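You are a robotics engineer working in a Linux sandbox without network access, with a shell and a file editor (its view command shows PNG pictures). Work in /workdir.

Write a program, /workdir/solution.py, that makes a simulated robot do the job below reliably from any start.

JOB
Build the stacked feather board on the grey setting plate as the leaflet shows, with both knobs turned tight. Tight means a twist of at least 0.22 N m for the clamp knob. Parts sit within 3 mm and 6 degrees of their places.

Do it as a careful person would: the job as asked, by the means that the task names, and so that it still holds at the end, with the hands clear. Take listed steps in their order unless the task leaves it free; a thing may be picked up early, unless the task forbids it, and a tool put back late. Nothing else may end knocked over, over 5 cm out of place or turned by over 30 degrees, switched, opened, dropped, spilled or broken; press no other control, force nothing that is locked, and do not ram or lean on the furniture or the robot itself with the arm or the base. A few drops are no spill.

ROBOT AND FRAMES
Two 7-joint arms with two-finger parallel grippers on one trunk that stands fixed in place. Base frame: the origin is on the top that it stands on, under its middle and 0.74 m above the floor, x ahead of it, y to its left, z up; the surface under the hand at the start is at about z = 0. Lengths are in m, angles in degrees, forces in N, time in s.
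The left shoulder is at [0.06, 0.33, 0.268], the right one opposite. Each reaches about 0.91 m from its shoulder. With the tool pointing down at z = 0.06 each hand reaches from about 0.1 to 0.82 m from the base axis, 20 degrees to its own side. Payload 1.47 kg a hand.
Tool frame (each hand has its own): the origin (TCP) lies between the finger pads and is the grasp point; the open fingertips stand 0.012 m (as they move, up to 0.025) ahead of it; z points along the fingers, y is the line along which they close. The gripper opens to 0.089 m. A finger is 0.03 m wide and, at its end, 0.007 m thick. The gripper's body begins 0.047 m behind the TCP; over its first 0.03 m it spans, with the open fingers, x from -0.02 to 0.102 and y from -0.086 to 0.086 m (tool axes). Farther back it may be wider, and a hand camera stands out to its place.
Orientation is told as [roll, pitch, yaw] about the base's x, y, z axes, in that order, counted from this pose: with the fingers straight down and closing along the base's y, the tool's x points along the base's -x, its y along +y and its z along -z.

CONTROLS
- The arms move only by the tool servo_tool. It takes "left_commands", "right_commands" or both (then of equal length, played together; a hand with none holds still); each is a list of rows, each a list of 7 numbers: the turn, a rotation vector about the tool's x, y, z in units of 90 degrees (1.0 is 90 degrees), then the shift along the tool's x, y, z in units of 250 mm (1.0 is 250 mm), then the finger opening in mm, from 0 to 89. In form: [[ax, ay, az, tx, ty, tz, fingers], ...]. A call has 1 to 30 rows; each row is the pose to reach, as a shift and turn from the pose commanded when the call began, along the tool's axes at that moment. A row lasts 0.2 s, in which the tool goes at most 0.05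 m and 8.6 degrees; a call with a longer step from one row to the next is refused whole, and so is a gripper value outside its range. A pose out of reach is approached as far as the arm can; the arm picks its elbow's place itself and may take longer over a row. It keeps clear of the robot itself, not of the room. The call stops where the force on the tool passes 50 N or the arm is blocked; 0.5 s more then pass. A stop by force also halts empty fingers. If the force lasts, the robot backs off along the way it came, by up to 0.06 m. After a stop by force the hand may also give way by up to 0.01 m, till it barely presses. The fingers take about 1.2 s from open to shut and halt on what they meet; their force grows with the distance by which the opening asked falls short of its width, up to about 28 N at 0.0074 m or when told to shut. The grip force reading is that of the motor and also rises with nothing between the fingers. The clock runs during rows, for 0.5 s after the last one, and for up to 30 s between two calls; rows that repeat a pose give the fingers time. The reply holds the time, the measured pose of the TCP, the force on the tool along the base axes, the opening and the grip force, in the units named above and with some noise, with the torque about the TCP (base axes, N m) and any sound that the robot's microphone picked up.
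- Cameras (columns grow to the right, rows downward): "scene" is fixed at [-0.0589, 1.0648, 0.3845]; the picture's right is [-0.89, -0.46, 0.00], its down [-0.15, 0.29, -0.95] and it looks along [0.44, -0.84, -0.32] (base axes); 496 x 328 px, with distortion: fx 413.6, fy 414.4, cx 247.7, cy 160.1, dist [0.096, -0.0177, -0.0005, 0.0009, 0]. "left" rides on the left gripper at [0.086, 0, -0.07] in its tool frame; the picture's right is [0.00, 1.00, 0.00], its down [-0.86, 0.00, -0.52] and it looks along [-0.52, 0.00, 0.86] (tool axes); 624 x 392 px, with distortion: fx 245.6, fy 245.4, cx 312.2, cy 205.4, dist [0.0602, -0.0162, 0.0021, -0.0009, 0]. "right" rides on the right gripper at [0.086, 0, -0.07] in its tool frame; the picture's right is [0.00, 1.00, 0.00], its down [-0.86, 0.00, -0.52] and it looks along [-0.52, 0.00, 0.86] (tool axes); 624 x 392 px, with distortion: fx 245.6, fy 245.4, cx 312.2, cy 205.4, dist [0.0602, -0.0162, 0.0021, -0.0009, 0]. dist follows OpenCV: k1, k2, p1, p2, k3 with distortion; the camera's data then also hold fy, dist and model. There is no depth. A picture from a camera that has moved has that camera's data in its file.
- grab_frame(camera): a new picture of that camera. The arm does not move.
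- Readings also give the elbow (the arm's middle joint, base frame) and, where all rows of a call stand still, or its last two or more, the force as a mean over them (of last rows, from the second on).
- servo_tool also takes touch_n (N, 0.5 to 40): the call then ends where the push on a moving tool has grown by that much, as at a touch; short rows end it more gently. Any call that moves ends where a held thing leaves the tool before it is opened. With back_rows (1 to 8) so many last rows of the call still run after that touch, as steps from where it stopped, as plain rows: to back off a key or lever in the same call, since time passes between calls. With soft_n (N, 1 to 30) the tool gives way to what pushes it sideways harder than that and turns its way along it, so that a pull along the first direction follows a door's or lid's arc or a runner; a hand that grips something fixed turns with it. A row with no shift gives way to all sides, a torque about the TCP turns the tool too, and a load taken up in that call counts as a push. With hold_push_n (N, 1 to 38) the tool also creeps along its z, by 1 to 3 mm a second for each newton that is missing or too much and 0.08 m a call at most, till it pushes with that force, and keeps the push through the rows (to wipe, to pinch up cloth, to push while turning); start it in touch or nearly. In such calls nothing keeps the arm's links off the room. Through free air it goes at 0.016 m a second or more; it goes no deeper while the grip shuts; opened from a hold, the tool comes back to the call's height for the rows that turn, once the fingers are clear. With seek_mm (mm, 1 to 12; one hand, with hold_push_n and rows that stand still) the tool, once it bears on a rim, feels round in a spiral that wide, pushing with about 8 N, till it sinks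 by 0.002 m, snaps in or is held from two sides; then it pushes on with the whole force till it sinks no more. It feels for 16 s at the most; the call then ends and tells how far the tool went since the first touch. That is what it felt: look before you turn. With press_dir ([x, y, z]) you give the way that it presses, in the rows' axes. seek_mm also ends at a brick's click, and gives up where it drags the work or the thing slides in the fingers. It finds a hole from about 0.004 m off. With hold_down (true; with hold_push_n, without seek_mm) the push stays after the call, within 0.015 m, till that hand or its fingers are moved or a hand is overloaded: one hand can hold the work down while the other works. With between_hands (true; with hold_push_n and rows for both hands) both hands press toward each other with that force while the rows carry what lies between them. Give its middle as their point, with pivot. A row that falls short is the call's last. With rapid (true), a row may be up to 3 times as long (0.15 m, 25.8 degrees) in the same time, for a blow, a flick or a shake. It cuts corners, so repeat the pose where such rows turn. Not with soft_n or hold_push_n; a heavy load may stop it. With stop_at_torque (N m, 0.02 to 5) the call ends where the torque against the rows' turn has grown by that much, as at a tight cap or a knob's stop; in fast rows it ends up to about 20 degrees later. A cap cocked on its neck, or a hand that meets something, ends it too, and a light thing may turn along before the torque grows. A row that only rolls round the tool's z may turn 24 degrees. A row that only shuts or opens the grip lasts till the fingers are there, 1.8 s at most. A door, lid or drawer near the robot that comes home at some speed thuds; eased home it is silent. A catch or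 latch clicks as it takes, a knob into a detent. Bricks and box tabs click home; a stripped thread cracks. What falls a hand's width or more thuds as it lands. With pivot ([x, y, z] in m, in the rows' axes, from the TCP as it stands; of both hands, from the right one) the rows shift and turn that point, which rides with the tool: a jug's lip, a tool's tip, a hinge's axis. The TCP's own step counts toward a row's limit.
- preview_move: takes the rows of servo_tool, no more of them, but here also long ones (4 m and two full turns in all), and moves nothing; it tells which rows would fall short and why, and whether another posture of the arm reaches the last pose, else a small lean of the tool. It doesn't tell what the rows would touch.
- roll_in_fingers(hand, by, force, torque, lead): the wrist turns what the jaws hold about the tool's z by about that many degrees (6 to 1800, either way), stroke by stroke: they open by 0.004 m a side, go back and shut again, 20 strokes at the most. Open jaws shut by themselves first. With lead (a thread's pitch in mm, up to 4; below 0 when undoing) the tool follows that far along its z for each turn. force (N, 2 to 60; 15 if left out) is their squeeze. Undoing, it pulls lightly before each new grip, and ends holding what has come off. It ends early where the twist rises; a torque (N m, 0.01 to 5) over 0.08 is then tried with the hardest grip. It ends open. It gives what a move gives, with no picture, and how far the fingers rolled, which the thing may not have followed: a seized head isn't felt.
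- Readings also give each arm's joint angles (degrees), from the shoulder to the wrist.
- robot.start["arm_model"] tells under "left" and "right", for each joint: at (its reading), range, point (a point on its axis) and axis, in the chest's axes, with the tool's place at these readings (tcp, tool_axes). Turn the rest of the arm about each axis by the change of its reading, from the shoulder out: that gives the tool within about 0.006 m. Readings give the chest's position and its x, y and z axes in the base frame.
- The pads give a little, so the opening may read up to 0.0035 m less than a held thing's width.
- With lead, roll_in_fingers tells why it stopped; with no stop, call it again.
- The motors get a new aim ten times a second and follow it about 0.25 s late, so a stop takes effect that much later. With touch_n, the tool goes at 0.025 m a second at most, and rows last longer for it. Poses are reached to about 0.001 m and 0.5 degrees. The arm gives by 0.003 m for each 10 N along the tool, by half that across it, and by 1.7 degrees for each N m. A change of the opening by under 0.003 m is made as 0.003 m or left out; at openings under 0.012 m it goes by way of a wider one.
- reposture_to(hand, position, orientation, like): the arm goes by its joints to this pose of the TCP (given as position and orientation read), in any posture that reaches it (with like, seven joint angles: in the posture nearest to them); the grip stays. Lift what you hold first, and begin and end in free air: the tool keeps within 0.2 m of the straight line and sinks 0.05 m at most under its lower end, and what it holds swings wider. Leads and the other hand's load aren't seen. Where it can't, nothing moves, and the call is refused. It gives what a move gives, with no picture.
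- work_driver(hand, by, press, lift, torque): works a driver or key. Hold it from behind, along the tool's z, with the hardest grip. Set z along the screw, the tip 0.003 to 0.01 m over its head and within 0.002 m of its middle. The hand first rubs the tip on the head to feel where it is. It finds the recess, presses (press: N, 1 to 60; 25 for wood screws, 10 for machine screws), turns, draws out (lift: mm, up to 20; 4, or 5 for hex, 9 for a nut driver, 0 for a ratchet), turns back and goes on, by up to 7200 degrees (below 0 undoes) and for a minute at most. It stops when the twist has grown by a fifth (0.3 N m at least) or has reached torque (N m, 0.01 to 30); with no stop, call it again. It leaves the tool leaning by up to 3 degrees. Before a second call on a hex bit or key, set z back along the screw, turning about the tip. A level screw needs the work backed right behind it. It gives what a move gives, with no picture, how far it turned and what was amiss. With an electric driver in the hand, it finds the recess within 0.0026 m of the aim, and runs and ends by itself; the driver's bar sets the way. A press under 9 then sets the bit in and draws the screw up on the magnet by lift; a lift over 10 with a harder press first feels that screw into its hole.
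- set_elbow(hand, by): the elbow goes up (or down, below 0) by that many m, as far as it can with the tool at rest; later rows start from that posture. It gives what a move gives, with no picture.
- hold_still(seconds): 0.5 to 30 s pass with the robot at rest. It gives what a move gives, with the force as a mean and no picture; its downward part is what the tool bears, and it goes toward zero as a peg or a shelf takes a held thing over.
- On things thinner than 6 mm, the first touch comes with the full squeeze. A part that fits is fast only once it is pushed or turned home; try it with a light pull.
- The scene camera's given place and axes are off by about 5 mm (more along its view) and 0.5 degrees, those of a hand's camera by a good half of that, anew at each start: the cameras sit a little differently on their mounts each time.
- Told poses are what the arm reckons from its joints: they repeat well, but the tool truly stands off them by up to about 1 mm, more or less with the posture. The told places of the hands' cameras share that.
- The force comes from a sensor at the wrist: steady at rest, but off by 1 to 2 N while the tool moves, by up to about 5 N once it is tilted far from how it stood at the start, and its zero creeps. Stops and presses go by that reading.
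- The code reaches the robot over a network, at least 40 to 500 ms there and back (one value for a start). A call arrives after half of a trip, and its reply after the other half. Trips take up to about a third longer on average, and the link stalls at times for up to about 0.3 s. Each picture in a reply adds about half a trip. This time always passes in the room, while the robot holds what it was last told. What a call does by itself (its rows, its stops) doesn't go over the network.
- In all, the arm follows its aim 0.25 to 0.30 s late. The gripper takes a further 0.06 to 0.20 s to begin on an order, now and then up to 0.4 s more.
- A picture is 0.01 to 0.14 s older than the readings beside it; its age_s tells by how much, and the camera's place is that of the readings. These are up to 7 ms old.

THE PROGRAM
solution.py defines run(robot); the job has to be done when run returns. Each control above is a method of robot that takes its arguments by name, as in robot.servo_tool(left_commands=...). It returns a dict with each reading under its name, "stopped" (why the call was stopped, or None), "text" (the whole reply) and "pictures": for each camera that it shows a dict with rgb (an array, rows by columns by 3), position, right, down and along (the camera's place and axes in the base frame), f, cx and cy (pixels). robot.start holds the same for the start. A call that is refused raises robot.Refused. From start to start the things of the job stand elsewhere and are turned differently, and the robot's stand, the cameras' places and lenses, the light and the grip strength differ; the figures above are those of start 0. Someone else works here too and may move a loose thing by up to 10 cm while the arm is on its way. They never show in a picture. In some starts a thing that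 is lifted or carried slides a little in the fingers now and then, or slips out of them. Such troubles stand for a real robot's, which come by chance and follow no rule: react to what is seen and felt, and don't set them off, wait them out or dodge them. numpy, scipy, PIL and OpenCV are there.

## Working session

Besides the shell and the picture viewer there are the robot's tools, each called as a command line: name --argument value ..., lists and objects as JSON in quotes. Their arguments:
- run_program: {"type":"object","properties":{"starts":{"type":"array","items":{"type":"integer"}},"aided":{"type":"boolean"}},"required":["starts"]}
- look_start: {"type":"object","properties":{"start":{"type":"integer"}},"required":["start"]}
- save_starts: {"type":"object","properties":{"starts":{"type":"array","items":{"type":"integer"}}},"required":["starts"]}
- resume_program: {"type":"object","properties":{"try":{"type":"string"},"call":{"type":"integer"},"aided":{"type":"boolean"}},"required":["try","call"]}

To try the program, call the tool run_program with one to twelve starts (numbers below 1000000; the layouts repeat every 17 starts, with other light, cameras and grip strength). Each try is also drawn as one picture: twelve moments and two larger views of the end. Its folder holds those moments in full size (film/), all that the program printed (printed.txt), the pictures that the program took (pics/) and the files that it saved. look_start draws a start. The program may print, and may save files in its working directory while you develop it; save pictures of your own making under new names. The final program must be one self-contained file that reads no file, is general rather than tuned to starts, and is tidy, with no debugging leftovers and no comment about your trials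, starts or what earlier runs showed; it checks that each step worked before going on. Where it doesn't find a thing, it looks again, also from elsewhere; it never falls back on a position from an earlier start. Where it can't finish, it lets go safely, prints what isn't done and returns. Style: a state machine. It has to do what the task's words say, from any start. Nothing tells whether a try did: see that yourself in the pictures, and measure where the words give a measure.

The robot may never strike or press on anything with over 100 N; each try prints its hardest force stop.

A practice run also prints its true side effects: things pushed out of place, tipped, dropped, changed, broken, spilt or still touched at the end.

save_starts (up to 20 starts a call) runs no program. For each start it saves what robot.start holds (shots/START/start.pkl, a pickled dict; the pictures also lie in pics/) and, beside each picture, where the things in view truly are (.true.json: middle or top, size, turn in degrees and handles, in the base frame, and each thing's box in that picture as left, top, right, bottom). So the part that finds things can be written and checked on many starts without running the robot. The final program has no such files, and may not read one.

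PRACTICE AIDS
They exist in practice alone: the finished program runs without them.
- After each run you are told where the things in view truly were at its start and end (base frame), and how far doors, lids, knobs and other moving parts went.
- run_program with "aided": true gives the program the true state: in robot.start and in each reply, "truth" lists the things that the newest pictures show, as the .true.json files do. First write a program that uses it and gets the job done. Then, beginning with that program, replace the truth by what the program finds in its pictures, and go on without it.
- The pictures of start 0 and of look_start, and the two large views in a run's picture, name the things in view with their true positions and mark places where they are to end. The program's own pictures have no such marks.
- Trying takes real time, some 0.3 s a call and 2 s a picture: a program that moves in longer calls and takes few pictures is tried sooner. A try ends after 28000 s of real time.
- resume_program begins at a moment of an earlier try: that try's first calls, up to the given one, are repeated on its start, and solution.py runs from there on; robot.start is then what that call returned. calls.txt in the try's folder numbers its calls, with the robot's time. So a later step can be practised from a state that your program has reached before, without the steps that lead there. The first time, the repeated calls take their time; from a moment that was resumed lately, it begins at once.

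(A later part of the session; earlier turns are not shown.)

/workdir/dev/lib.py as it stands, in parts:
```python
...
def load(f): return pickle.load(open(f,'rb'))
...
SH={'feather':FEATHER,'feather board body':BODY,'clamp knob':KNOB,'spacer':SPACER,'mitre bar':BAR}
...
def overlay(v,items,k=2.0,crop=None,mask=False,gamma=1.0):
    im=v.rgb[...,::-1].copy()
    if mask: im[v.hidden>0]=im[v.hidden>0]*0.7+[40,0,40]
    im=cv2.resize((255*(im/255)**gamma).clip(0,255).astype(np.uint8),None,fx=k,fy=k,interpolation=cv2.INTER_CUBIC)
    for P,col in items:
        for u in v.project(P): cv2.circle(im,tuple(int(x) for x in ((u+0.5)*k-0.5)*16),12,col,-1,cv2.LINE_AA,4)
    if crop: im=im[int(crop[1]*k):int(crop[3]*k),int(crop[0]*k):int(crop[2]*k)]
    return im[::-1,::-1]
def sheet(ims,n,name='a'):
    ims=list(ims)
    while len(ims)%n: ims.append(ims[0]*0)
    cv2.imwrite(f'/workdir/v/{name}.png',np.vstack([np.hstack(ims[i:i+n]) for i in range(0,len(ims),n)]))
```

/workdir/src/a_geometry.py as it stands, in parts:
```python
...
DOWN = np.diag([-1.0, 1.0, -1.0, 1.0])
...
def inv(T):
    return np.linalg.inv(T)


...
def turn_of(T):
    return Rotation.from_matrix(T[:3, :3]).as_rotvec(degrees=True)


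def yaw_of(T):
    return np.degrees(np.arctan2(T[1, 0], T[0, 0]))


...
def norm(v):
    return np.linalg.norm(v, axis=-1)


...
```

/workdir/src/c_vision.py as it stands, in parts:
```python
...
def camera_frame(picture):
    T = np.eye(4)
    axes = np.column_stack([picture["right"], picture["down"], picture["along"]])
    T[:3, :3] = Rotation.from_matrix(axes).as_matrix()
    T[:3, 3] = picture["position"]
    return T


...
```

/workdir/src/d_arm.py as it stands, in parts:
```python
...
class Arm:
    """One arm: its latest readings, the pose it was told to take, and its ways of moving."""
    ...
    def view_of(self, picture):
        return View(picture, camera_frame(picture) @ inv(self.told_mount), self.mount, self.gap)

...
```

run_program --starts '[1,2,3,4,5,6,7,8]' --aided true

```text
start 1: the program ran to its end; ended at 44 s after 26 calls; force stops 0; side effects: none; picture: runs/008_start1/film.png
truly, at the start (base frame, m): mitre bar middle [0.463, 0.31, 0.045], turned -85.0 degrees; feather board body middle [0.219, 0.496, 0.01], turned 37.0 degrees; feather middle [0.522, -0.13, 0.008], turned 85.0 degrees; feather middle [0.211, 0.354, 0.008], turned -71.0 degrees; feather middle [0.343, 0.042, 0.008], turned 68.0 degrees; feather middle [0.473, -0.05, 0.008], turned 174.0 degrees; feather board body middle [0.415, 0.524, 0.01], turned -99.0 degrees; feather middle [0.317, -0.138, 0.008], turned 16.0 degrees; feather middle [0.482, 0.14, 0.008], turned 166.0 degrees; feather middle [0.207, 0.106, 0.008], turned -24.0 degrees; feather middle [0.619, 0.044, 0.008], turned 129.0 degrees; feather middle [0.389, -0.078, 0.008], turned -178.0 degrees; spacer middle [0.446, 0.014, 0.014], turned 41.0 degrees; spacer middle [0.417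, 0.078, 0.014], turned 53.0 degrees; clamp knob middle [0.161, 0.233, 0.013], turned -126.0 degrees; clamp knob middle [0.633, -0.033, 0.013], turned -12.0 degrees
truly, at the end (base frame, m): mitre bar middle [0.463, 0.31, 0.045], turned -85.0 degrees; feather board body middle [0.219, 0.496, 0.01], turned 37.0 degrees; feather middle [0.211, 0.354, 0.008], turned -71.0 degrees; feather middle [0.343, 0.042, 0.008], turned 68.0 degrees; feather middle [0.473, -0.05, 0.008], turned 174.0 degrees; feather board body middle [0.415, 0.524, 0.01], turned -99.0 degrees; feather middle [0.482, 0.14, 0.008], turned 166.0 degrees; feather middle [0.207, 0.106, 0.008], turned -24.0 degrees; feather middle [0.619, 0.044, 0.008], turned 129.0 degrees; feather middle [0.389, -0.078, 0.008], turned -178.0 degrees; spacer middle [0.446, 0.014, 0.014], turned 41.0 degrees; spacer middle [0.417, 0.078, 0.014], turned 53.0 degrees; clamp knob middle [0.161, 0.233, 0.013], turned -126.0 degrees; clamp knob middle [0.633, -0.033, 0.013], turned -12.0 degrees; handle knob middle [0.33, -0.373, 0.076], turned -90.0 degrees; pusher handle middle [0.33, -0.47, 0.092], turned -90.0 degrees
plate [0.33106615 0.26520063]

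start 2: the program ran to its end; ended at 49 s after 24 calls; force stops 0; side effects: none; picture: runs/008_start2/film.png
truly, at the start (base frame, m): mitre bar middle [0.437, 0.291, 0.045], turned -98.0 degrees; feather board body middle [0.14, 0.506, 0.01], turned -137.0 degrees; feather middle [0.499, 0.304, 0.008], turned -15.0 degrees; feather middle [0.213, 0.204, 0.008], turned -1.0 degrees; feather middle [0.356, 0.139, 0.008], turned -177.0 degrees; feather middle [0.559, -0.009, 0.008], turned -59.0 degrees; feather middle [0.203, -0.09, 0.008], turned -37.0 degrees; feather board body middle [0.386, 0.674, 0.01], turned -87.0 degrees; feather middle [0.527, -0.076, 0.008], turned -96.0 degrees; feather middle [0.368, 0.221, 0.008], turned 95.0 degrees; feather middle [0.489, 0.132, 0.008], turned -62.0 degrees; feather middle [0.422, 0.06, 0.008], turned -43.0 degrees; spacer middle [0.333, 0.002, 0.014], turned 90.0 degrees; spacer middle [0.589, 0.12, 0.014], turned -65.0 degrees; clamp knob middle [0.279, 0.111, 0.013], turned 18.0 degrees; clamp knob middle [0.432, -0.023, 0.013], turned -87.0 degrees
truly, at the end (base frame, m): mitre bar middle [0.437, 0.291, 0.045], turned -98.0 degrees; feather board body middle [0.14, 0.506, 0.01], turned -137.0 degrees; feather middle [0.499, 0.304, 0.008], turned -15.0 degrees; feather middle [0.213, 0.204, 0.008], turned -1.0 degrees; feather middle [0.356, 0.139, 0.008], turned -177.0 degrees; feather middle [0.559, -0.009, 0.008], turned -59.0 degrees; feather middle [0.203, -0.09, 0.008], turned -37.0 degrees; feather board body middle [0.386, 0.674, 0.01], turned -87.0 degrees; feather middle [0.527, -0.076, 0.008], turned -96.0 degrees; feather middle [0.368, 0.221, 0.008], turned 95.0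 degrees; feather middle [0.489, 0.132, 0.008], turned -62.0 degrees; feather middle [0.422, 0.06, 0.008], turned -43.0 degrees; spacer middle [0.333, 0.002, 0.014], turned 90.0 degrees; spacer middle [0.589, 0.12, 0.014], turned -65.0 degrees; clamp knob middle [0.279, 0.111, 0.013], turned 18.0 degrees; clamp knob middle [0.432, -0.023, 0.013], turned -87.0 degrees
plate [0.33179139 0.36272242]

start 3: the program ran to its end; ended at 51 s after 32 calls; force stops 0; side effects: none; picture: runs/008_start3/film.png
truly, at the start (base frame, m): mitre bar middle [0.448, 0.202, 0.045], turned -93.0 degrees; feather board body middle [0.229, 0.396, 0.01], turned 20.0 degrees; feather middle [0.507, 0.173, 0.008], turned 152.0 degrees; feather middle [0.108, -0.044, 0.008], turned -121.0 degrees; feather middle [0.255, -0.304, 0.008], turned 135.0 degrees; feather middle [0.259, -0.105, 0.008], turned -162.0 degrees; feather middle [0.614, -0.114, 0.008], turned -49.0 degrees; feather board body middle [0.418, 0.431, 0.01], turned -92.0 degrees; feather middle [0.51, -0.255, 0.008], turned 16.0 degrees; feather middle [0.342, -0.031, 0.008], turned 31.0 degrees; feather middle [0.169, 0.234, 0.008], turned -84.0 degrees; feather middle [0.22, -0.006, 0.008], turned 143.0 degrees; feather middle [0.44, 0.043, 0.008], turned 104.0 degrees; spacer middle [0.5, 0.005, 0.014], turned 172.0 degrees; spacer middle [0.635, -0.05, 0.014], turned 173.0 degrees; clamp knob middle [0.429, -0.203, 0.013], turned 131.0 degrees
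truly, at the end (base frame, m): mitre bar middle [0.448, 0.202, 0.045], turned -93.0 degrees; feather board body middle [0.229, 0.396, 0.01], turned 20.0 degrees; feather middle [0.507, 0.173, 0.008], turned 152.0 degrees; feather middle [0.614, -0.114, 0.008], turned -49.0 degrees; feather board body middle [0.418, 0.431, 0.01], turned -92.0 degrees; feather middle [0.342, -0.031, 0.008], turned 31.0 degrees; feather middle [0.44, 0.043, 0.008], turned 104.0 degrees; spacer middle [0.5, 0.005, 0.014], turned 172.0 degrees; spacer middle [0.635, -0.05, 0.014], turned 173.0 degrees; clamp knob middle [0.429, -0.203, 0.013], turned 131.0 degrees; clamp knob middle [0.487, -0.055, 0.013], turned 165.0 degrees; feather board leaflet middle [0.646, 0.231, 0.133], turned -89.0 degrees
plate [0.33639322 0.17044557]

start 4: the program ran to its end; ended at 56 s after 34 calls; force stops 0; side effects: none; picture: runs/008_start4/film.png
truly, at the start (base frame, m): mitre bar middle [0.438, 0.093, 0.045], turned -88.0 degrees; feather board body middle [0.207, 0.284, 0.01], turned 89.0 degrees; feather middle [0.492, -0.025, 0.008], turned -2.0 degrees; feather middle [0.222, 0.057, 0.008], turned -162.0 degrees; feather middle [0.237, -0.124, 0.008], turned -57.0 degrees; feather middle [0.211, -0.205, 0.008], turned 53.0 degrees; feather board body middle [0.38, 0.385, 0.01], turned 67.0 degrees; feather middle [0.497, 0.087, 0.008], turned 171.0 degrees; feather middle [0.292, -0.36, 0.008], turned -10.0 degrees; feather middle [0.427, -0.349, 0.008], turned -103.0 degrees; feather middle [0.295, -0.216, 0.008], turned -126.0 degrees; feather middle [0.327, -0.114, 0.008], turned -107.0 degrees; spacer middle [0.545, -0.306, 0.014], turned -5.0 degrees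; spacer middle [0.362, -0.221, 0.014], turned 114.0 degrees; clamp knob middle [0.461, -0.112, 0.013], turned 70.0 degrees; clamp knob middle [0.486, -0.233, 0.013], turned -30.0 degrees
truly, at the end (base frame, m): mitre bar middle [0.438, 0.093, 0.045], turned -88.0 degrees; feather board body middle [0.207, 0.284, 0.01], turned 89.0 degrees; feather middle [0.492, -0.025, 0.008], turned -2.0 degrees; feather board body middle [0.38, 0.385, 0.01], turned 67.0 degrees; feather middle [0.497, 0.087, 0.008], turned 171.0 degrees; feather middle [0.327, -0.114, 0.008], turned -107.0 degrees; clamp knob middle [0.461, -0.112, 0.013], turned 70.0 degrees; clamp knob middle [0.486, -0.233, 0.013], turned -30.0 degrees; feather board leaflet middle [0.644, 0.12, 0.133], turned -90.0 degrees
plate [0.33541519 0.11599818]

start 5: the program ran to its end; ended at 54 s after 28 calls; force stops 0; side effects: none; picture: runs/008_start5/film.png
truly, at the start (base frame, m): mitre bar middle [0.46, 0.478, 0.045], turned -93.0 degrees; feather board body middle [0.2, 0.742, 0.01], turned -53.0 degrees; feather middle [0.265, 0.215, 0.008], turned -87.0 degrees; feather middle [0.346, 0.116, 0.008], turned -137.0 degrees; feather middle [0.203, 0.362, 0.008], turned -2.0 degrees; feather middle [0.102, 0.201, 0.008], turned -34.0 degrees; feather board body middle [0.539, 0.782, 0.01], turned -19.0 degrees; feather middle [0.205, 0.045, 0.008], turned -29.0 degrees; feather middle [0.374, 0.243, 0.008], turned 179.0 degrees; feather middle [0.464, 0.124, 0.008], turned 97.0 degrees; feather middle [0.541, 0.172, 0.008], turned -154.0 degrees; feather middle [0.469, 0.3, 0.008], turned -89.0 degrees; spacer middle [0.499, 0.617, 0.014], turned -9.0 degrees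; spacer middle [0.3, 0.31, 0.014], turned 46.0 degrees; clamp knob middle [0.516, 0.045, 0.013], turned 60.0 degrees; clamp knob middle [0.284, 0.009, 0.013], turned -81.0 degrees
truly, at the end (base frame, m): mitre bar middle [0.46, 0.478, 0.045], turned -93.0 degrees; feather board body middle [0.2, 0.742, 0.01], turned -53.0 degrees; feather middle [0.265, 0.215, 0.008], turned -87.0 degrees; feather middle [0.346, 0.116, 0.008], turned -137.0 degrees; feather middle [0.203, 0.362, 0.008], turned -2.0 degrees; feather middle [0.102, 0.201, 0.008], turned -34.0 degrees; feather board body middle [0.539, 0.782, 0.01], turned -19.0 degrees; feather middle [0.205, 0.045, 0.008], turned -29.0 degrees; feather middle [0.374, 0.243, 0.008], turned 179.0 degrees; feather middle [0.464, 0.124, 0.008], turned 97.0 degrees; feather middle [0.541, 0.172, 0.008], turned -154.0 degrees; feather middle [0.469, 0.3, 0.008], turned -89.0 degrees; spacer middle [0.499, 0.617, 0.014], turned -9.0 degrees; spacer middle [0.3, 0.31, 0.014], turned 46.0 degrees; clamp knob middle [0.516, 0.045, 0.013], turned 60.0 degrees; clamp knob middle [0.284, 0.009, 0.013], turned -81.0 degrees
plate [0.33107421 0.46860391]

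start 6: the program ran to its end; ended at 54 s after 32 calls; force stops 0; side effects: none; picture: runs/008_start6/film.png
truly, at the start (base frame, m): mitre bar middle [0.425, 0.271, 0.045], turned -100.0 degrees; feather board body middle [0.153, 0.487, 0.01], turned -89.0 degrees; feather middle [0.246, -0.027, 0.008], turned -52.0 degrees; feather middle [0.136, 0.143, 0.008], turned 115.0 degrees; feather middle [0.184, -0.096, 0.008], turned -89.0 degrees; feather middle [0.265, 0.055, 0.008], turned -176.0 degrees; feather middle [0.546, -0.08, 0.008], turned -93.0 degrees; feather board body middle [0.361, 0.497, 0.01], turned 106.0 degrees; feather middle [0.168, 0.293, 0.008], turned -50.0 degrees; feather middle [0.142, 0.077, 0.008], turned -2.0 degrees; feather middle [0.381, -0.007, 0.008], turned -175.0 degrees; feather middle [0.266, -0.112, 0.008], turned -150.0 degrees; feather middle [0.325, -0.224, 0.008], turned 34.0 degrees; spacer middle [0.424, 0.119, 0.014], turned 169.0 degrees; spacer middle [0.091, -0.032, 0.014], turned -123.0 degrees; clamp knob middle [0.367, 0.083, 0.013], turned -35.0 degrees
truly, at the end (base frame, m): mitre bar middle [0.425, 0.271, 0.045], turned -100.0 degrees; feather board body middle [0.153, 0.487, 0.01], turned -89.0 degrees; feather middle [0.246, -0.027, 0.008], turned -52.0 degrees; feather middle [0.136, 0.143, 0.008], turned 115.0 degrees; feather middle [0.184, -0.096, 0.008], turned -89.0 degrees; feather middle [0.265, 0.055, 0.008], turned -176.0 degrees; feather middle [0.546, -0.08, 0.008], turned -93.0 degrees; feather board body middle [0.361, 0.497, 0.01], turned 106.0 degrees; feather middle [0.168, 0.293, 0.008], turned -50.0 degrees; feather middle [0.142, 0.077, 0.008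], turned -2.0 degrees; feather middle [0.381, -0.007, 0.008], turned -175.0 degrees; feather middle [0.266, -0.112, 0.008], turned -150.0 degrees; spacer middle [0.424, 0.119, 0.014], turned 169.0 degrees; spacer middle [0.091, -0.032, 0.014], turned -123.0 degrees; clamp knob middle [0.367, 0.083, 0.013], turned -35.0 degrees; feather board leaflet middle [0.564, 0.202, 0.133], turned -90.0 degrees
plate [0.28407949 0.21806741]

start 7: the program ran to its end; ended at 62 s after 34 calls; force stops 0; side effects: none; picture: runs/008_start7/film.png
truly, at the start (base frame, m): mitre bar middle [0.489, 0.124, 0.045], turned -84.0 degrees; feather board body middle [0.264, 0.364, 0.01], turned -91.0 degrees; feather middle [0.288, -0.166, 0.008], turned 32.0 degrees; feather middle [0.24, -0.063, 0.008], turned 42.0 degrees; feather middle [0.546, -0.328, 0.008], turned -157.0 degrees; feather middle [0.327, -0.261, 0.008], turned 109.0 degrees; feather board body middle [0.421, 0.406, 0.01], turned -106.0 degrees; feather middle [0.435, -0.249, 0.008], turned -58.0 degrees; feather middle [0.494, -0.141, 0.008], turned -41.0 degrees; feather middle [0.35, -0.094, 0.008], turned 103.0 degrees; feather middle [0.478, -0.022, 0.008], turned -15.0 degrees; feather middle [0.527, -0.25, 0.008], turned -49.0 degrees; clamp knob middle [0.397, -0.16, 0.013], turned 17.0 degrees; handle knob middle [0.33, -0.719, 0.076], turned -90.0 degrees; pusher handle middle [0.33, -0.62, 0.092], turned -90.0 degrees; riser middle [0.33, -0.62, 0.041], turned -90.0 degrees
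truly, at the end (base frame, m): mitre bar middle [0.489, 0.124, 0.045], turned -84.0 degrees; feather board body middle [0.264, 0.364, 0.01], turned -91.0 degrees; feather middle [0.546, -0.328, 0.008], turned -157.0 degrees; feather board body middle [0.421, 0.406, 0.01], turned -106.0 degrees; feather middle [0.494, -0.141, 0.008], turned -41.0 degrees; feather middle [0.35, -0.094, 0.008], turned 103.0 degrees; feather middle [0.478, -0.022, 0.008], turned -15.0 degrees; clamp knob middle [0.397, -0.16, 0.013], turned 17.0 degrees; feather board leaflet middle [0.63, 0.127, 0.133], turned -89.0 degrees
plate [0.33471449 0.11572399]

start 8: the program ran to its end; ended at 52 s after 32 calls; force stops 0; side effects: none; picture: runs/008_start8/film.png
truly, at the start (base frame, m): mitre bar middle [0.451, -0.015, 0.045], turned -79.0 degrees; feather middle [0.238, -0.186, 0.008], turned -128.0 degrees; feather middle [0.141, 0.03, 0.008], turned 175.0 degrees; feather middle [0.351, -0.328, 0.008], turned -86.0 degrees; feather middle [0.461, -0.216, 0.008], turned -34.0 degrees; feather board body middle [0.377, 0.203, 0.01], turned -41.0 degrees; feather middle [0.518, -0.335, 0.008], turned -42.0 degrees; feather middle [0.279, -0.268, 0.008], turned 102.0 degrees; feather middle [0.189, -0.429, 0.008], turned 126.0 degrees; feather middle [0.3, -0.398, 0.008], turned -175.0 degrees; spacer middle [0.454, -0.482, 0.014], turned -156.0 degrees; spacer middle [0.512, 0.041, 0.014], turned 81.0 degrees; clamp knob middle [0.425, -0.291, 0.013], turned -14.0 degrees; clamp knob middle [0.191, -0.337, 0.013], turned -14.0 degrees; feather board leaflet middle [0.644, -0.03, 0.133], turned -90.0 degrees; handle knob middle [0.33, -0.673, 0.076],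 turned -90.0 degrees
truly, at the end (base frame, m): mitre bar middle [0.451, -0.015, 0.045], turned -79.0 degrees; feather board body middle [0.187, 0.188, 0.01], turned -98.0 degrees; feather middle [0.238, -0.186, 0.008], turned -128.0 degrees; feather middle [0.205, 0.002, 0.008], turned -175.0 degrees; feather middle [0.351, -0.328, 0.008], turned -86.0 degrees; feather middle [0.461, -0.216, 0.008], turned -34.0 degrees; feather board body middle [0.377, 0.203, 0.01], turned -41.0 degrees; feather middle [0.518, -0.335, 0.008], turned -42.0 degrees; feather middle [0.279, -0.268, 0.008], turned 102.0 degrees; feather middle [0.189, -0.429, 0.008], turned 126.0 degrees; feather middle [0.3, -0.398, 0.008], turned -175.0 degrees; spacer middle [0.454, -0.482, 0.014], turned -156.0 degrees; spacer middle [0.512, 0.041, 0.014], turned 81.0 degrees; clamp knob middle [0.425, -0.291, 0.013], turned -14.0 degrees; clamp knob middle [0.191, -0.337, 0.013], turned -14.0 degrees; feather board leaflet middle [0.644, -0.03, 0.133], turned -90.0 degrees
plate [ 0.33447459 -0.03112334]
```

run_program --starts '[9,10,11,12,13,14,15,16]' --aided true

```text
start 9: the program ran to its end; ended at 58 s after 28 calls; force stops 0; side effects: none; picture: runs/009_start9/film.png
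truly, at the start (base frame, m): mitre bar middle [0.457, 0.625, 0.045], turned -104.0 degrees; feather board body middle [0.119, 0.697, 0.01], turned -7.0 degrees; feather middle [0.224, 0.442, 0.008], turned 38.0 degrees; feather middle [0.324, 0.223, 0.008], turned -24.0 degrees; feather middle [0.098, 0.422, 0.008], turned -44.0 degrees; feather middle [0.302, 0.373, 0.008], turned 17.0 degrees; feather middle [0.141, 0.257, 0.008], turned 157.0 degrees; feather board body middle [0.411, 0.842, 0.01], turned -86.0 degrees; feather middle [0.501, 0.322, 0.008], turned 21.0 degrees; feather middle [0.398, 0.196, 0.008], turned -173.0 degrees; feather middle [0.407, 0.335, 0.008], turned 151.0 degrees; feather middle [0.241, 0.118, 0.008], turned 139.0 degrees; spacer middle [0.437, 0.418, 0.014], turned 41.0 degrees; spacer middle [0.492, 0.466, 0.014], turned -158.0 degrees; clamp knob middle [0.475, 0.219, 0.013], turned 9.0 degrees; clamp knob middle [0.586, 0.204, 0.013], turned 136.0 degrees
truly, at the end (base frame, m): mitre bar middle [0.457, 0.625, 0.045], turned -104.0 degrees; feather board body middle [0.119, 0.697, 0.01], turned -7.0 degrees; feather middle [0.224, 0.442, 0.008], turned 38.0 degrees; feather middle [0.098, 0.422, 0.008], turned -44.0 degrees; feather middle [0.302, 0.373, 0.008], turned 17.0 degrees; feather middle [0.141, 0.257, 0.008], turned 157.0 degrees; feather board body middle [0.411, 0.842, 0.01], turned -86.0 degrees; feather middle [0.501, 0.322, 0.008], turned 21.0 degrees; feather middle [0.398, 0.196, 0.008], turned -173.0 degrees; feather middle [0.407, 0.335, 0.008], turned 151.0 degrees; feather middle [0.241, 0.118, 0.008], turned 139.0 degrees; spacer middle [0.437, 0.418, 0.014], turned 41.0 degrees; spacer middle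 [0.492, 0.466, 0.014], turned -158.0 degrees; clamp knob middle [0.475, 0.219, 0.013], turned 9.0 degrees; clamp knob middle [0.586, 0.204, 0.013], turned 136.0 degrees; handle knob middle [0.33, -0.073, 0.076], turned -90.0 degrees
plate [0.33421643 0.56821562]

start 10: the program ran to its end; ended at 55 s after 28 calls; force stops 0; side effects: none; picture: runs/009_start10/film.png
truly, at the start (base frame, m): mitre bar middle [0.447, 0.592, 0.045], turned -88.0 degrees; feather board body middle [0.154, 0.808, 0.01], turned -101.0 degrees; feather middle [0.372, 0.345, 0.008], turned -22.0 degrees; feather middle [0.147, 0.598, 0.008], turned -100.0 degrees; feather middle [0.44, 0.289, 0.008], turned -116.0 degrees; feather middle [0.305, 0.222, 0.008], turned -23.0 degrees; feather middle [0.164, 0.483, 0.008], turned -155.0 degrees; feather board body middle [0.39, 0.837, 0.01], turned -105.0 degrees; feather middle [0.142, 0.267, 0.008], turned 178.0 degrees; feather middle [0.441, 0.113, 0.008], turned -108.0 degrees; feather middle [0.536, 0.175, 0.008], turned 78.0 degrees; feather middle [0.35, 0.095, 0.008], turned 175.0 degrees; feather middle [0.254, 0.356, 0.008], turned -103.0 degrees; spacer middle [0.222, 0.508, 0.014], turned 93.0 degrees; spacer middle [0.492, 0.644, 0.014], turned 178.0 degrees; clamp knob middle [0.482, 0.415, 0.013], turned 88.0 degrees
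truly, at the end (base frame, m): mitre bar middle [0.447, 0.592, 0.045], turned -88.0 degrees; feather board body middle [0.154, 0.808, 0.01], turned -101.0 degrees; feather middle [0.372, 0.345, 0.008], turned -22.0 degrees; feather middle [0.147, 0.598, 0.008], turned -100.0 degrees; feather middle [0.44, 0.289, 0.008], turned -116.0 degrees; feather middle [0.164, 0.483, 0.008], turned -155.0 degrees; feather board body middle [0.39, 0.837, 0.01], turned -105.0 degrees; feather middle [0.142, 0.267, 0.008], turned 178.0 degrees; feather middle [0.441, 0.113, 0.008], turned -108.0 degrees; feather middle [0.536, 0.175, 0.008], turned 78.0 degrees; feather middle [0.35, 0.095, 0.008], turned 175.0 degrees; feather middle [0.254, 0.356, 0.008], turned -103.0 degrees; spacer middle [0.222, 0.508, 0.014], turned 93.0 degrees; spacer middle [0.492, 0.644, 0.014], turned 178.0 degrees; clamp knob middle [0.482, 0.415, 0.013], turned 88.0 degrees; clamp knob middle [0.228, 0.143, 0.013], turned -11.0 degrees
plate [0.33452683 0.56638932]

start 11: the program ran to its end; ended at 58 s after 34 calls; force stops 0; side effects: none; picture: runs/009_start11/film.png
truly, at the start (base frame, m): mitre bar middle [0.456, 0.042, 0.045], turned -100.0 degrees; feather board body middle [0.261, 0.302, 0.01], turned 170.0 degrees; feather middle [0.115, 0.007, 0.008], turned 128.0 degrees; feather middle [0.392, -0.193, 0.008], turned -89.0 degrees; feather middle [0.226, 0.1, 0.008], turned -15.0 degrees; feather middle [0.359, -0.075, 0.008], turned 80.0 degrees; feather middle [0.346, -0.304, 0.008], turned -64.0 degrees; feather board body middle [0.514, 0.393, 0.01], turned -152.0 degrees; feather middle [0.209, -0.263, 0.008], turned 74.0 degrees; feather middle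 [0.275, -0.178, 0.008], turned 15.0 degrees; feather middle [0.569, -0.354, 0.008], turned -176.0 degrees; feather middle [0.505, -0.279, 0.008], turned -145.0 degrees; feather middle [0.241, -0.398, 0.008], turned -99.0 degrees; spacer middle [0.102, -0.228, 0.014], turned -19.0 degrees; spacer middle [0.22, -0.027, 0.014], turned 91.0 degrees; clamp knob middle [0.346, -0.374, 0.013], turned -52.0 degrees
truly, at the end (base frame, m): mitre bar middle [0.456, 0.042, 0.045], turned -100.0 degrees; feather board body middle [0.261, 0.302, 0.01], turned 170.0 degrees; feather middle [0.115, 0.007, 0.008], turned 128.0 degrees; feather middle [0.392, -0.193, 0.008], turned -89.0 degrees; feather middle [0.226, 0.1, 0.008], turned -15.0 degrees; feather middle [0.359, -0.075, 0.008], turned 80.0 degrees; feather middle [0.346, -0.304, 0.008], turned -64.0 degrees; feather board body middle [0.514, 0.393, 0.01], turned -152.0 degrees; feather middle [0.209, -0.263, 0.008], turned 74.0 degrees; feather middle [0.275, -0.178, 0.008], turned 15.0 degrees; feather middle [0.569, -0.354, 0.008], turned -176.0 degrees; feather middle [0.505, -0.279, 0.008], turned -145.0 degrees; feather middle [0.241, -0.398, 0.008], turned -99.0 degrees; spacer middle [0.102, -0.228, 0.014], turned -19.0 degrees; spacer middle [0.22, -0.027, 0.014], turned 91.0 degrees; clamp knob middle [0.346, -0.374, 0.013], turned -52.0 degrees
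plate [0.33669453 0.06758287]

start 12: the program ran to its end; ended at 52 s after 32 calls; force stops 0; side effects: none; picture: runs/009_start12/film.png
truly, at the start (base frame, m): mitre bar middle [0.392, 0.234, 0.045], turned -87.0 degrees; feather board body middle [0.213, 0.482, 0.01], turned -124.0 degrees; feather middle [0.376, -0.024, 0.008], turned 151.0 degrees; feather middle [0.23, -0.07, 0.008], turned 122.0 degrees; feather board body middle [0.401, 0.504, 0.01], turned -102.0 degrees; feather middle [0.403, -0.132, 0.008], turned 57.0 degrees; feather middle [0.269, 0.053, 0.008], turned 138.0 degrees; feather middle [0.607, -0.053, 0.008], turned 103.0 degrees; feather middle [0.479, -0.063, 0.008], turned -153.0 degrees; feather middle [0.307, -0.14, 0.008], turned -139.0 degrees; spacer middle [0.178, 0.237, 0.014], turned -163.0 degrees; spacer middle [0.364, 0.045, 0.014], turned 46.0 degrees; clamp knob middle [0.455, 0.208, 0.013], turned -155.0 degrees; clamp knob middle [0.326, -0.213, 0.013], turned -47.0 degrees; feather board leaflet middle [0.594, 0.22, 0.133], turned -90.0 degrees; handle knob middle [0.28, -0.423, 0.076], turned -90.0 degrees
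truly, at the end (base frame, m): mitre bar middle [0.392, 0.234, 0.045], turned -87.0 degrees; feather board body middle [0.213, 0.482, 0.01], turned -124.0 degrees; feather middle [0.376, -0.024, 0.008], turned 151.0 degrees; feather board body middle [0.401, 0.504, 0.01], turned -102.0 degrees; feather middle [0.403, -0.132, 0.008], turned 57.0 degrees; feather middle [0.269, 0.053, 0.008], turned 138.0 degrees; feather middle [0.607, -0.053, 0.008], turned 103.0 degrees; feather middle [0.479, -0.063, 0.008], turned -153.0 degrees; spacer middle [0.178, 0.237, 0.014], turned -163.0 degrees; spacer middle [0.364, 0.045, 0.014], turned 46.0 degrees; clamp knob middle [0.455, 0.208, 0.013], turned -155.0 degrees; clamp knob middle [0.326, -0.213, 0.013], turned -47.0 degrees; feather board leaflet middle [0.594, 0.22, 0.133], turned -90.0 degrees
plate [0.28325434 0.21702161]

start 13: the program ran to its end; ended at 65 s after 32 calls; force stops 0; side effects: none; picture: runs/009_start13/film.png
truly, at the start (base frame, m): mitre bar middle [0.423, 0.236, 0.045], turned -102.0 degrees; feather board body middle [0.125, 0.485, 0.01], turned 10.0 degrees; feather middle [0.108, 0.152, 0.008], turned -64.0 degrees; feather middle [0.175, -0.22, 0.008], turned 75.0 degrees; feather middle [0.171, -0.02, 0.008], turned -107.0 degrees; feather middle [0.355, 0.058, 0.008], turned 122.0 degrees; feather middle [0.437, -0.247, 0.008], turned -105.0 degrees; feather board body middle [0.378, 0.497, 0.01], turned 178.0 degrees; feather middle [0.13, 0.051, 0.008], turned -42.0 degrees; feather middle [0.19, 0.213, 0.008], turned -125.0 degrees; feather middle [0.26, -0.034, 0.008], turned -4.0 degrees; feather middle [0.373, -0.149, 0.008], turned -115.0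 degrees; feather middle [0.259, -0.218, 0.008], turned 57.0 degrees; spacer middle [0.428, 0.089, 0.014], turned -159.0 degrees; spacer middle [0.326, -0.005, 0.014], turned -128.0 degrees; clamp knob middle [0.338, -0.083, 0.013], turned -85.0 degrees
truly, at the end (base frame, m): mitre bar middle [0.423, 0.236, 0.045], turned -102.0 degrees; feather board body middle [0.125, 0.485, 0.01], turned 10.0 degrees; feather middle [0.108, 0.152, 0.008], turned -64.0 degrees; feather middle [0.171, -0.02, 0.008], turned -107.0 degrees; feather middle [0.355, 0.058, 0.008], turned 122.0 degrees; feather middle [0.437, -0.247, 0.008], turned -105.0 degrees; feather board body middle [0.378, 0.497, 0.01], turned 178.0 degrees; feather middle [0.13, 0.051, 0.008], turned -42.0 degrees; feather middle [0.19, 0.213, 0.008], turned -125.0 degrees; feather middle [0.26, -0.034, 0.008], turned -4.0 degrees; spacer middle [0.428, 0.089, 0.014], turned -159.0 degrees; spacer middle [0.326, -0.005, 0.014], turned -128.0 degrees; clamp knob middle [0.338, -0.083, 0.013], turned -85.0 degrees; clamp knob middle [0.462, -0.114, 0.013], turned 178.0 degrees; feather board leaflet middle [0.58, 0.191, 0.133], turned -90.0 degrees
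plate [0.28113043 0.21974733]

start 14: the program ran to its end; ended at 40 s after 26 calls; force stops 0; side effects: none; picture: runs/009_start14/film.png
truly, at the start (base frame, m): mitre bar middle [0.436, 0.295, 0.045], turned -93.0 degrees; feather board body middle [0.198, 0.519, 0.01], turned -65.0 degrees; feather middle [0.246, -0.092, 0.008], turned 5.0 degrees; feather middle [0.175, 0.228, 0.008], turned 9.0 degrees; feather middle [0.282, 0.03, 0.008], turned 170.0 degrees; feather middle [0.164, -0.161, 0.008], turned 179.0 degrees; feather middle [0.47, -0.003, 0.008], turned -69.0 degrees; feather board body middle [0.453, 0.563, 0.01], turned -87.0 degrees; feather middle [0.083, 0.217, 0.008], turned -167.0 degrees; feather middle [0.119, 0.07, 0.008], turned -138.0 degrees; feather middle [0.492, 0.116, 0.008], turned 84.0 degrees; feather middle [0.404, 0.003, 0.008], turned -12.0 degrees; feather middle [0.353, 0.079, 0.008], turned -161.0 degrees; spacer middle [0.369, -0.184, 0.014], turned 57.0 degrees; spacer middle [0.572, -0.073, 0.014], turned -154.0 degrees; clamp knob middle [0.492, 0.348, 0.013], turned 173.0 degrees
truly, at the end (base frame, m): mitre bar middle [0.436, 0.295, 0.045], turned -93.0 degrees; feather board body middle [0.198, 0.519, 0.01], turned -65.0 degrees; feather middle [0.246, -0.092, 0.008], turned 5.0 degrees; feather middle [0.175, 0.228, 0.008], turned 9.0 degrees; feather middle [0.282, 0.03, 0.008], turned 170.0 degrees; feather middle [0.164, -0.161, 0.008], turned 179.0 degrees; feather middle [0.47, -0.003, 0.008], turned -69.0 degrees; feather board body middle [0.453, 0.563, 0.01], turned -87.0 degrees; feather middle [0.083, 0.217, 0.008], turned -167.0 degrees; feather middle [0.119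, 0.07, 0.008], turned -138.0 degrees; feather middle [0.492, 0.116, 0.008], turned 84.0 degrees; feather middle [0.404, 0.003, 0.008], turned -12.0 degrees; feather middle [0.353, 0.079, 0.008], turned -161.0 degrees; spacer middle [0.369, -0.184, 0.014], turned 57.0 degrees; spacer middle [0.572, -0.073, 0.014], turned -154.0 degrees; clamp knob middle [0.492, 0.348, 0.013], turned 173.0 degrees
plate [0.33178028 0.27132306]

start 15: the program ran to its end; ended at 61 s after 34 calls; force stops 0; side effects: none; picture: runs/009_start15/film.png
truly, at the start (base frame, m): mitre bar middle [0.442, 0.211, 0.045], turned -96.0 degrees; feather board body middle [0.236, 0.507, 0.01], turned -146.0 degrees; feather middle [0.272, 0.043, 0.008], turned 16.0 degrees; feather middle [0.395, -0.238, 0.008], turned 22.0 degrees; feather middle [0.278, -0.063, 0.008], turned 143.0 degrees; feather middle [0.486, 0.032, 0.008], turned 102.0 degrees; feather middle [0.24, -0.166, 0.008], turned -116.0 degrees; feather board body middle [0.45, 0.438, 0.01], turned -104.0 degrees; feather middle [0.446, -0.15, 0.008], turned -54.0 degrees; feather middle [0.349, 0.008, 0.008], turned 117.0 degrees; feather middle [0.198, 0.191, 0.008], turned 142.0 degrees; feather middle [0.601, -0.072, 0.008], turned 116.0 degrees; feather middle [0.245, -0.265, 0.008], turned 25.0 degrees; spacer middle [0.499, 0.097, 0.014], turned 68.0 degrees; spacer middle [0.181, 0.292, 0.014], turned 149.0 degrees; clamp knob middle [0.455, -0.054, 0.013], turned -52.0 degrees
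truly, at the end (base frame, m): mitre bar middle [0.442, 0.211, 0.045], turned -96.0 degrees; feather board body middle [0.236, 0.507, 0.01], turned -146.0 degrees; feather middle [0.272, 0.043, 0.008], turned 16.0 degrees; feather middle [0.395, -0.238, 0.008], turned 22.0 degrees; feather middle [0.278, -0.063, 0.008], turned 143.0 degrees; feather middle [0.486, 0.032, 0.008], turned 102.0 degrees; feather board body middle [0.45, 0.438, 0.01], turned -104.0 degrees; feather middle [0.349, 0.008, 0.008], turned 117.0 degrees; feather middle [0.198, 0.191, 0.008], turned 142.0 degrees; feather middle [0.601, -0.072, 0.008], turned 116.0 degrees; spacer middle [0.499, 0.097, 0.014], turned 68.0 degrees; spacer middle [0.181, 0.292, 0.014], turned 149.0 degrees; clamp knob middle [0.455, -0.054, 0.013], turned -52.0 degrees; feather board leaflet middle [0.644, 0.22, 0.133], turned -90.0 degrees
plate [0.33772657 0.22028338]

start 16: the program ran to its end; ended at 40 s after 26 calls; force stops 0; side effects: none; picture: runs/009_start16/film.png
truly, at the start (base frame, m): mitre bar middle [0.453, 0.276, 0.045], turned -89.0 degrees; feather board body middle [0.147, 0.568, 0.01], turned -99.0 degrees; feather middle [0.296, 0.089, 0.008], turned 148.0 degrees; feather middle [0.211, -0.185, 0.008], turned -131.0 degrees; feather middle [0.45, 0.051, 0.008], turned 134.0 degrees; feather middle [0.408, -0.052, 0.008], turned 55.0 degrees; feather board body middle [0.336, 0.535, 0.01], turned 59.0 degrees; feather middle [0.5, 0.337, 0.008], turned 178.0 degrees; feather middle [0.217, 0.038, 0.008], turned -162.0 degrees; feather middle [0.21, 0.233, 0.008], turned 96.0 degrees; feather middle [0.511, -0.041, 0.008], turned 3.0 degrees; feather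 middle [0.099, -0.019, 0.008], turned -71.0 degrees; spacer middle [0.391, -0.223, 0.014], turned -133.0 degrees; spacer middle [0.303, -0.08, 0.014], turned 7.0 degrees; clamp knob middle [0.331, 0.017, 0.013], turned 111.0 degrees; clamp knob middle [0.408, 0.13, 0.013], turned 103.0 degrees
truly, at the end (base frame, m): mitre bar middle [0.453, 0.276, 0.045], turned -89.0 degrees; feather board body middle [0.147, 0.568, 0.01], turned -99.0 degrees; feather middle [0.296, 0.089, 0.008], turned 148.0 degrees; feather middle [0.211, -0.185, 0.008], turned -131.0 degrees; feather middle [0.45, 0.051, 0.008], turned 134.0 degrees; feather middle [0.408, -0.052, 0.008], turned 55.0 degrees; feather board body middle [0.336, 0.535, 0.01], turned 59.0 degrees; feather middle [0.5, 0.337, 0.008], turned 178.0 degrees; feather middle [0.217, 0.038, 0.008], turned -162.0 degrees; feather middle [0.21, 0.233, 0.008], turned 96.0 degrees; feather middle [0.511, -0.041, 0.008], turned 3.0 degrees; feather middle [0.099, -0.019, 0.008], turned -71.0 degrees; spacer middle [0.391, -0.223, 0.014], turned -133.0 degrees; spacer middle [0.303, -0.08, 0.014], turned 7.0 degrees; clamp knob middle [0.331, 0.017, 0.013], turned 111.0 degrees; clamp knob middle [0.408, 0.13, 0.013], turned 103.0 degrees
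plate [0.33503859 0.26563418]
```

```bash
cd /workdir/dev; cat >> lib.py <<'E'
class Fake:
    def __init__(s,start): s.start=start
def survey(s):
    d=load(sorted(glob.glob(f'/workdir/runs/00[789]_start{s}/survey.pkl'))[-1])
    arms={h:Arm(Fake(d['start']),h) for h in ('left','right')}
    truth={}
    for w in d['views']:
        w['view']=arms[w['hand']].view_of(w['pic'])
    for t in sum([w['truth'] or [] for w in d['views']],list(d['start'].get('truth',[]))):
        truth[(t['name'],tuple(np.round(t['centre'],3)))]=t
    return d,arms,list(truth.values())
E
cat > t.py <<'E'
from lib import *
import collections
for s in range(17):
    d,arms,truth=survey(s)
    c=collections.Counter(t['name'] for t in truth)
    e=max(norm(w['view'].tool[:3,3]-w['pose'][:3,3]) for w in d['views'])
    print(s,round(e*1000,2),[c[k] for k in SH],[(t['name'][:8],t['centre'],t['size'],t['yaw']) for t in truth if 'leaflet' in t['name']],[k for k in c if k not in SH and 'leaflet' not in k])
d,arms,truth=survey(8)
sheet([overlay(w['view'],[],0.8) for w in d['views'] if w['tag']!='cal']+[overlay(w['view'],[],0.8) for w in survey(5)[0]['views'] if w['tag']=='survey'][-5:],3)
E
python t.py
```

```text
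0 3.03 [10, 2, 2, 2, 1] [('feather ', [0.644, 0.22, 0.133], [0.42, 0.193, 0.265], -90.0)] ['pusher handle']
1 2.34 [10, 2, 2, 2, 1] [] []
2 2.24 [10, 2, 2, 2, 1] [] []
3 2.35 [10, 2, 1, 2, 1] [] []
4 2.98 [10, 2, 2, 2, 1] [] []
5 1.79 [10, 2, 2, 2, 1] [] []
6 3.41 [10, 2, 1, 2, 1] [] []
7 2.46 [10, 2, 2, 2, 1] [('feather ', [0.63, 0.127, 0.133], [0.42, 0.193, 0.265], -89.0)] ['handle knob', 'pusher handle', 'riser']
8 3.14 [10, 2, 2, 2, 1] [('feather ', [0.644, -0.03, 0.133], [0.42, 0.193, 0.265], -90.0)] ['handle knob']
9 2.2 [10, 2, 2, 2, 1] [] []
10 1.87 [10, 2, 2, 2, 1] [('feather ', [0.638, 0.559, 0.133], [0.42, 0.193, 0.265], -93.0)] ['handle knob', 'pusher handle']
11 3.23 [10, 2, 1, 2, 1] [] []
12 2.8 [10, 2, 2, 2, 1] [('feather ', [0.594, 0.22, 0.133], [0.42, 0.193, 0.265], -90.0)] ['handle knob', 'pusher handle', 'riser']
13 2.16 [10, 2, 1, 2, 1] [] []
14 2.15 [10, 2, 1, 2, 1] [] []
15 3.08 [10, 2, 1, 2, 1] [] []
16 2.02 [10, 2, 2, 2, 1] [] []
```

View /workdir/v/a.png

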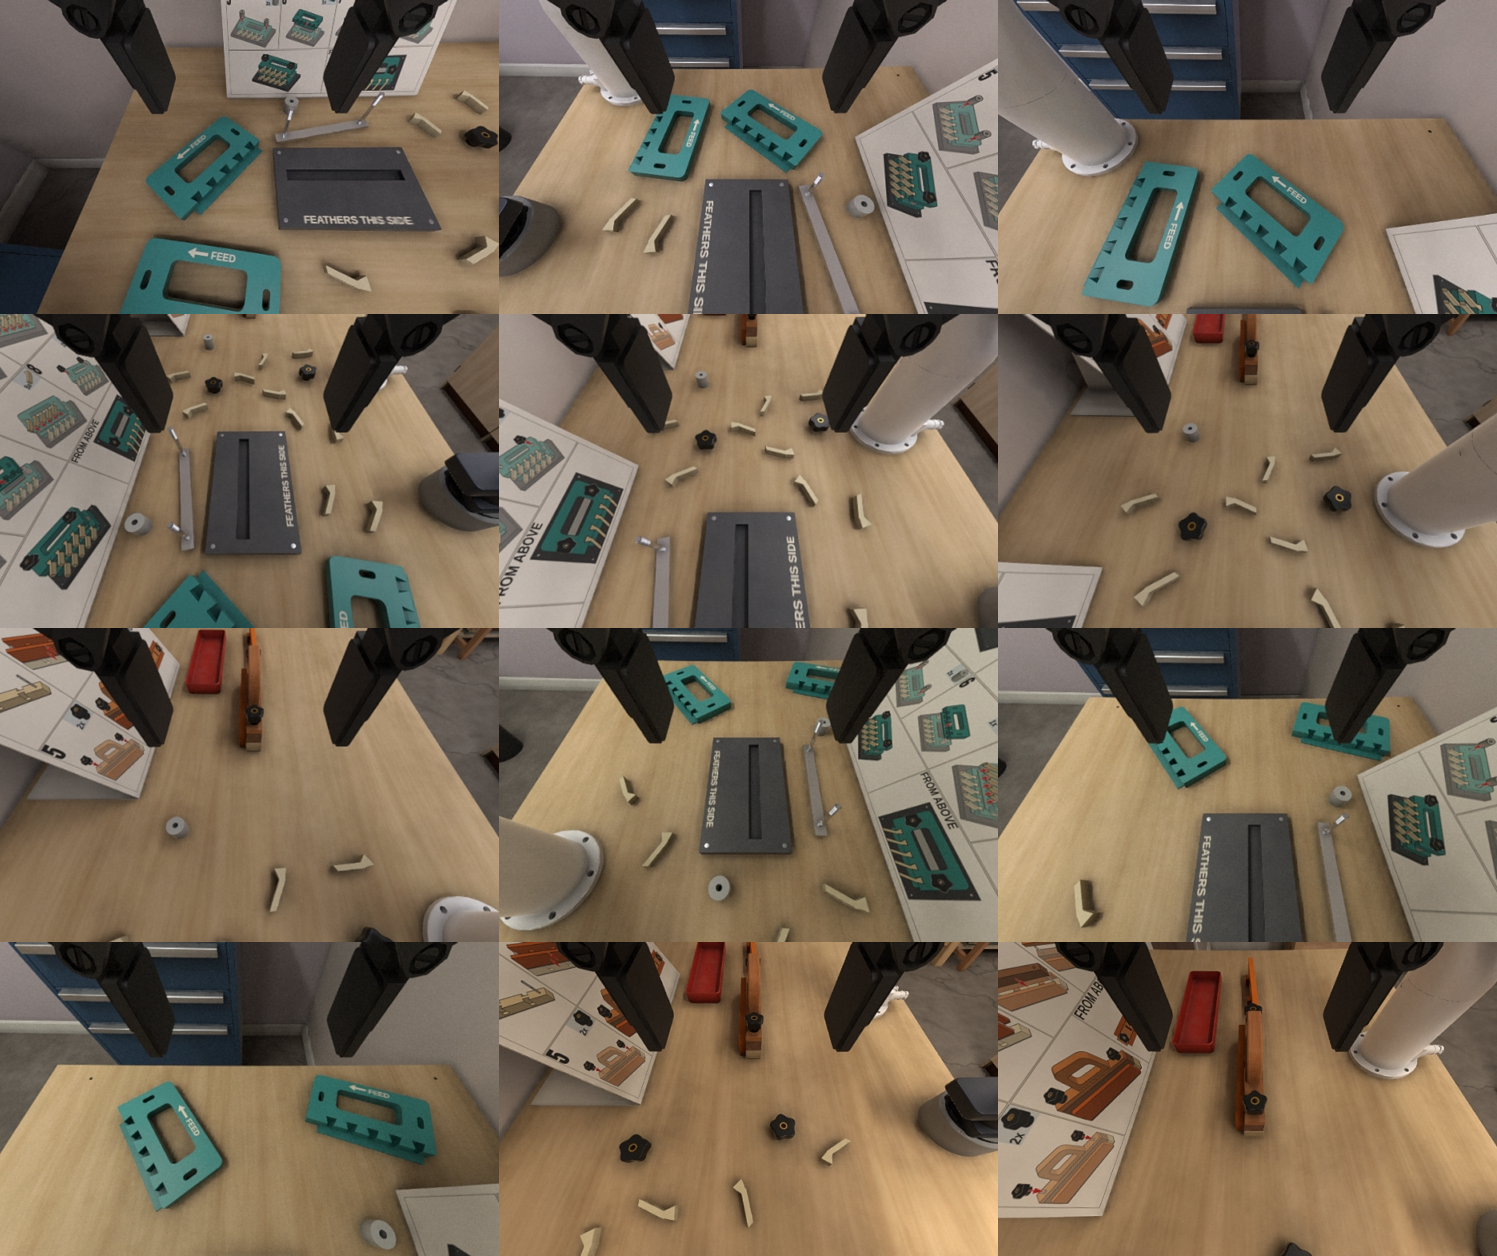

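```bash
cd /workdir/dev; cat > t.py <<'E'
from lib import *
for s in (0,6):
    d,arms,truth=survey(s)
    for w in d['views']:
        M=inv(w['pose'])@camera_frame(w['pic'])
        print(w['hand'],w['tag'],round(yaw_of(w['pose']@DOWN)),M[:3,3]*1000,turn_of(inv(CAM)@M),(w['view'].tool[:3,3]-w['pose'][:3,3])*1000,w['pic']['age_s'])
    print([a.told_mount[:3,3]*1000 for a in arms.values()])
E
python t.py
```

```text
left survey 90 [ 86.159   0.32  -69.401] [ 0.069 -0.013  0.011] [-0.237  0.529  0.264] 0.041
left survey 90 [ 86.378   0.851 -69.351] [-0.047 -0.003  0.075] [-0.745  0.449  0.388] 0.022
left survey 90 [ 86.    0.4 -69.1] [-0.085  0.046  0.001] [-0.432  0.875  0.194] 0.04
left survey 90 [ 86.179   0.5   -69.251] [-0.031  0.063  0.003] [-0.563  0.63   0.264] 0.022
left cal 90 [ 86.238   0.4   -69.452] [0.069 0.025 0.064] [-0.353  0.45   0.316] 0.032
left cal -180 [ 85.779   0.129 -69.25 ] [-0.118  0.007  0.056] [-1.135 -0.056  0.397] 0.025
left cal -90 [ 86.421  -0.159 -69.05 ] [-0.091 -0.066  0.012] [-0.338 -0.462  0.152] 0.023
left cal 20 [ 86.438   0.162 -69.45 ] [ 0.067 -0.028 -0.009] [0.217 0.151 0.314] 0.045
right survey -90 [ 85.725   1.074 -70.749] [-0.188  0.001 -0.109] [1.741 0.647 0.285] 0.019
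right survey -90 [ 85.702   1.473 -70.398] [-0.08  -0.057 -0.079] [ 2.016  0.756 -0.228] 0.016
right survey -90 [ 86.148   1.372 -70.097] [-0.146 -0.062 -0.059] [ 1.895  1.121 -0.425] 0.021
right cal 90 [ 86.729  -1.498 -70.749] [0.036 0.087 0.027] [ 0.769 -1.927 -0.046] 0.042
right cal -180 [ 87.599   0.976 -70.598] [-0.12  -0.001  0.044] [ 2.608 -1.537  0.033] 0.045
right cal -90 [ 85.525   1.374 -70.349] [-0.09  -0.058  0.013] [ 1.856  0.567 -0.261] 0.039
right cal 20 [ 85.224  -0.897 -70.205] [-0.001 -0.019  0.002] [-0.24  -0.448 -0.539] 0.041
[array([ 86.8  ,   0.051, -69.   ]), array([ 84.8,  -0.6, -70.8])]
left find 0 [ 86.921   0.169 -69.248] [-0.005 -0.016 -0.012] [-0.313  0.089  0.208] 0.056
left survey 90 [ 85.959   0.392 -69.1  ] [-0.036 -0.035 -0.021] [-0.284  0.686  0.109] 0.037
left survey 90 [ 86.379   0.351 -69.151] [-0.044 -0.037  0.052] [-0.191  0.275  0.169] 0.028
left survey 90 [ 86.02   0.25 -69.05] [-0.167 -0.02   0.04 ] [-0.129  0.783  0.253] 0.039
left cal 90 [ 86.399   0.651 -69.   ] [-0.105 -0.065  0.025] [-0.457  0.329  0.111] 0.052
left cal 180 [ 85.479  -0.249 -68.949] [-0.018 -0.121  0.057] [-1.144  0.568 -0.07 ] 0.048
left cal -90 [ 86.142  -0.158 -69.301] [-0.043 -0.046  0.076] [-0.352 -0.513  0.314] 0.039
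left cal 20 [ 86.79   -0.043 -69.047] [-0.077 -0.014 -0.009] [-0.047 -0.147  0.114] 0.043
right survey -90 [ 85.723   2.146 -70.443] [ 0.01  -0.074  0.118] [ 2.294  1.358 -0.149] 0.023
right survey -90 [ 86.149   1.496 -70.495] [-0.01  -0.073  0.034] [ 1.701  1.757 -0.067] 0.021
right survey -90 [ 86.403   1.695 -70.395] [-0.105 -0.083  0.004] [ 1.902  1.892 -0.032] 0.052
right cal 90 [ 86.303  -1.749 -70.4  ] [-0.036 -0.04   0.033] [ 1.49  -1.879 -0.135] 0.026
right cal 180 [ 87.73    0.224 -70.86 ] [ 0.02  -0.064  0.066] [ 3.378 -0.422  0.226] 0.042
right cal -90 [ 86.227   1.75  -70.85 ] [-0.015 -0.03   0.067] [2.012 1.827 0.287] 0.048
right cal 20 [ 84.731  -0.475 -70.753] [-0.041 -0.042  0.067] [-0.203 -0.328  0.225] 0.049
[array([ 86.68 ,   0.   , -68.951]), array([ 84.446,  -0.294, -70.506])]
```

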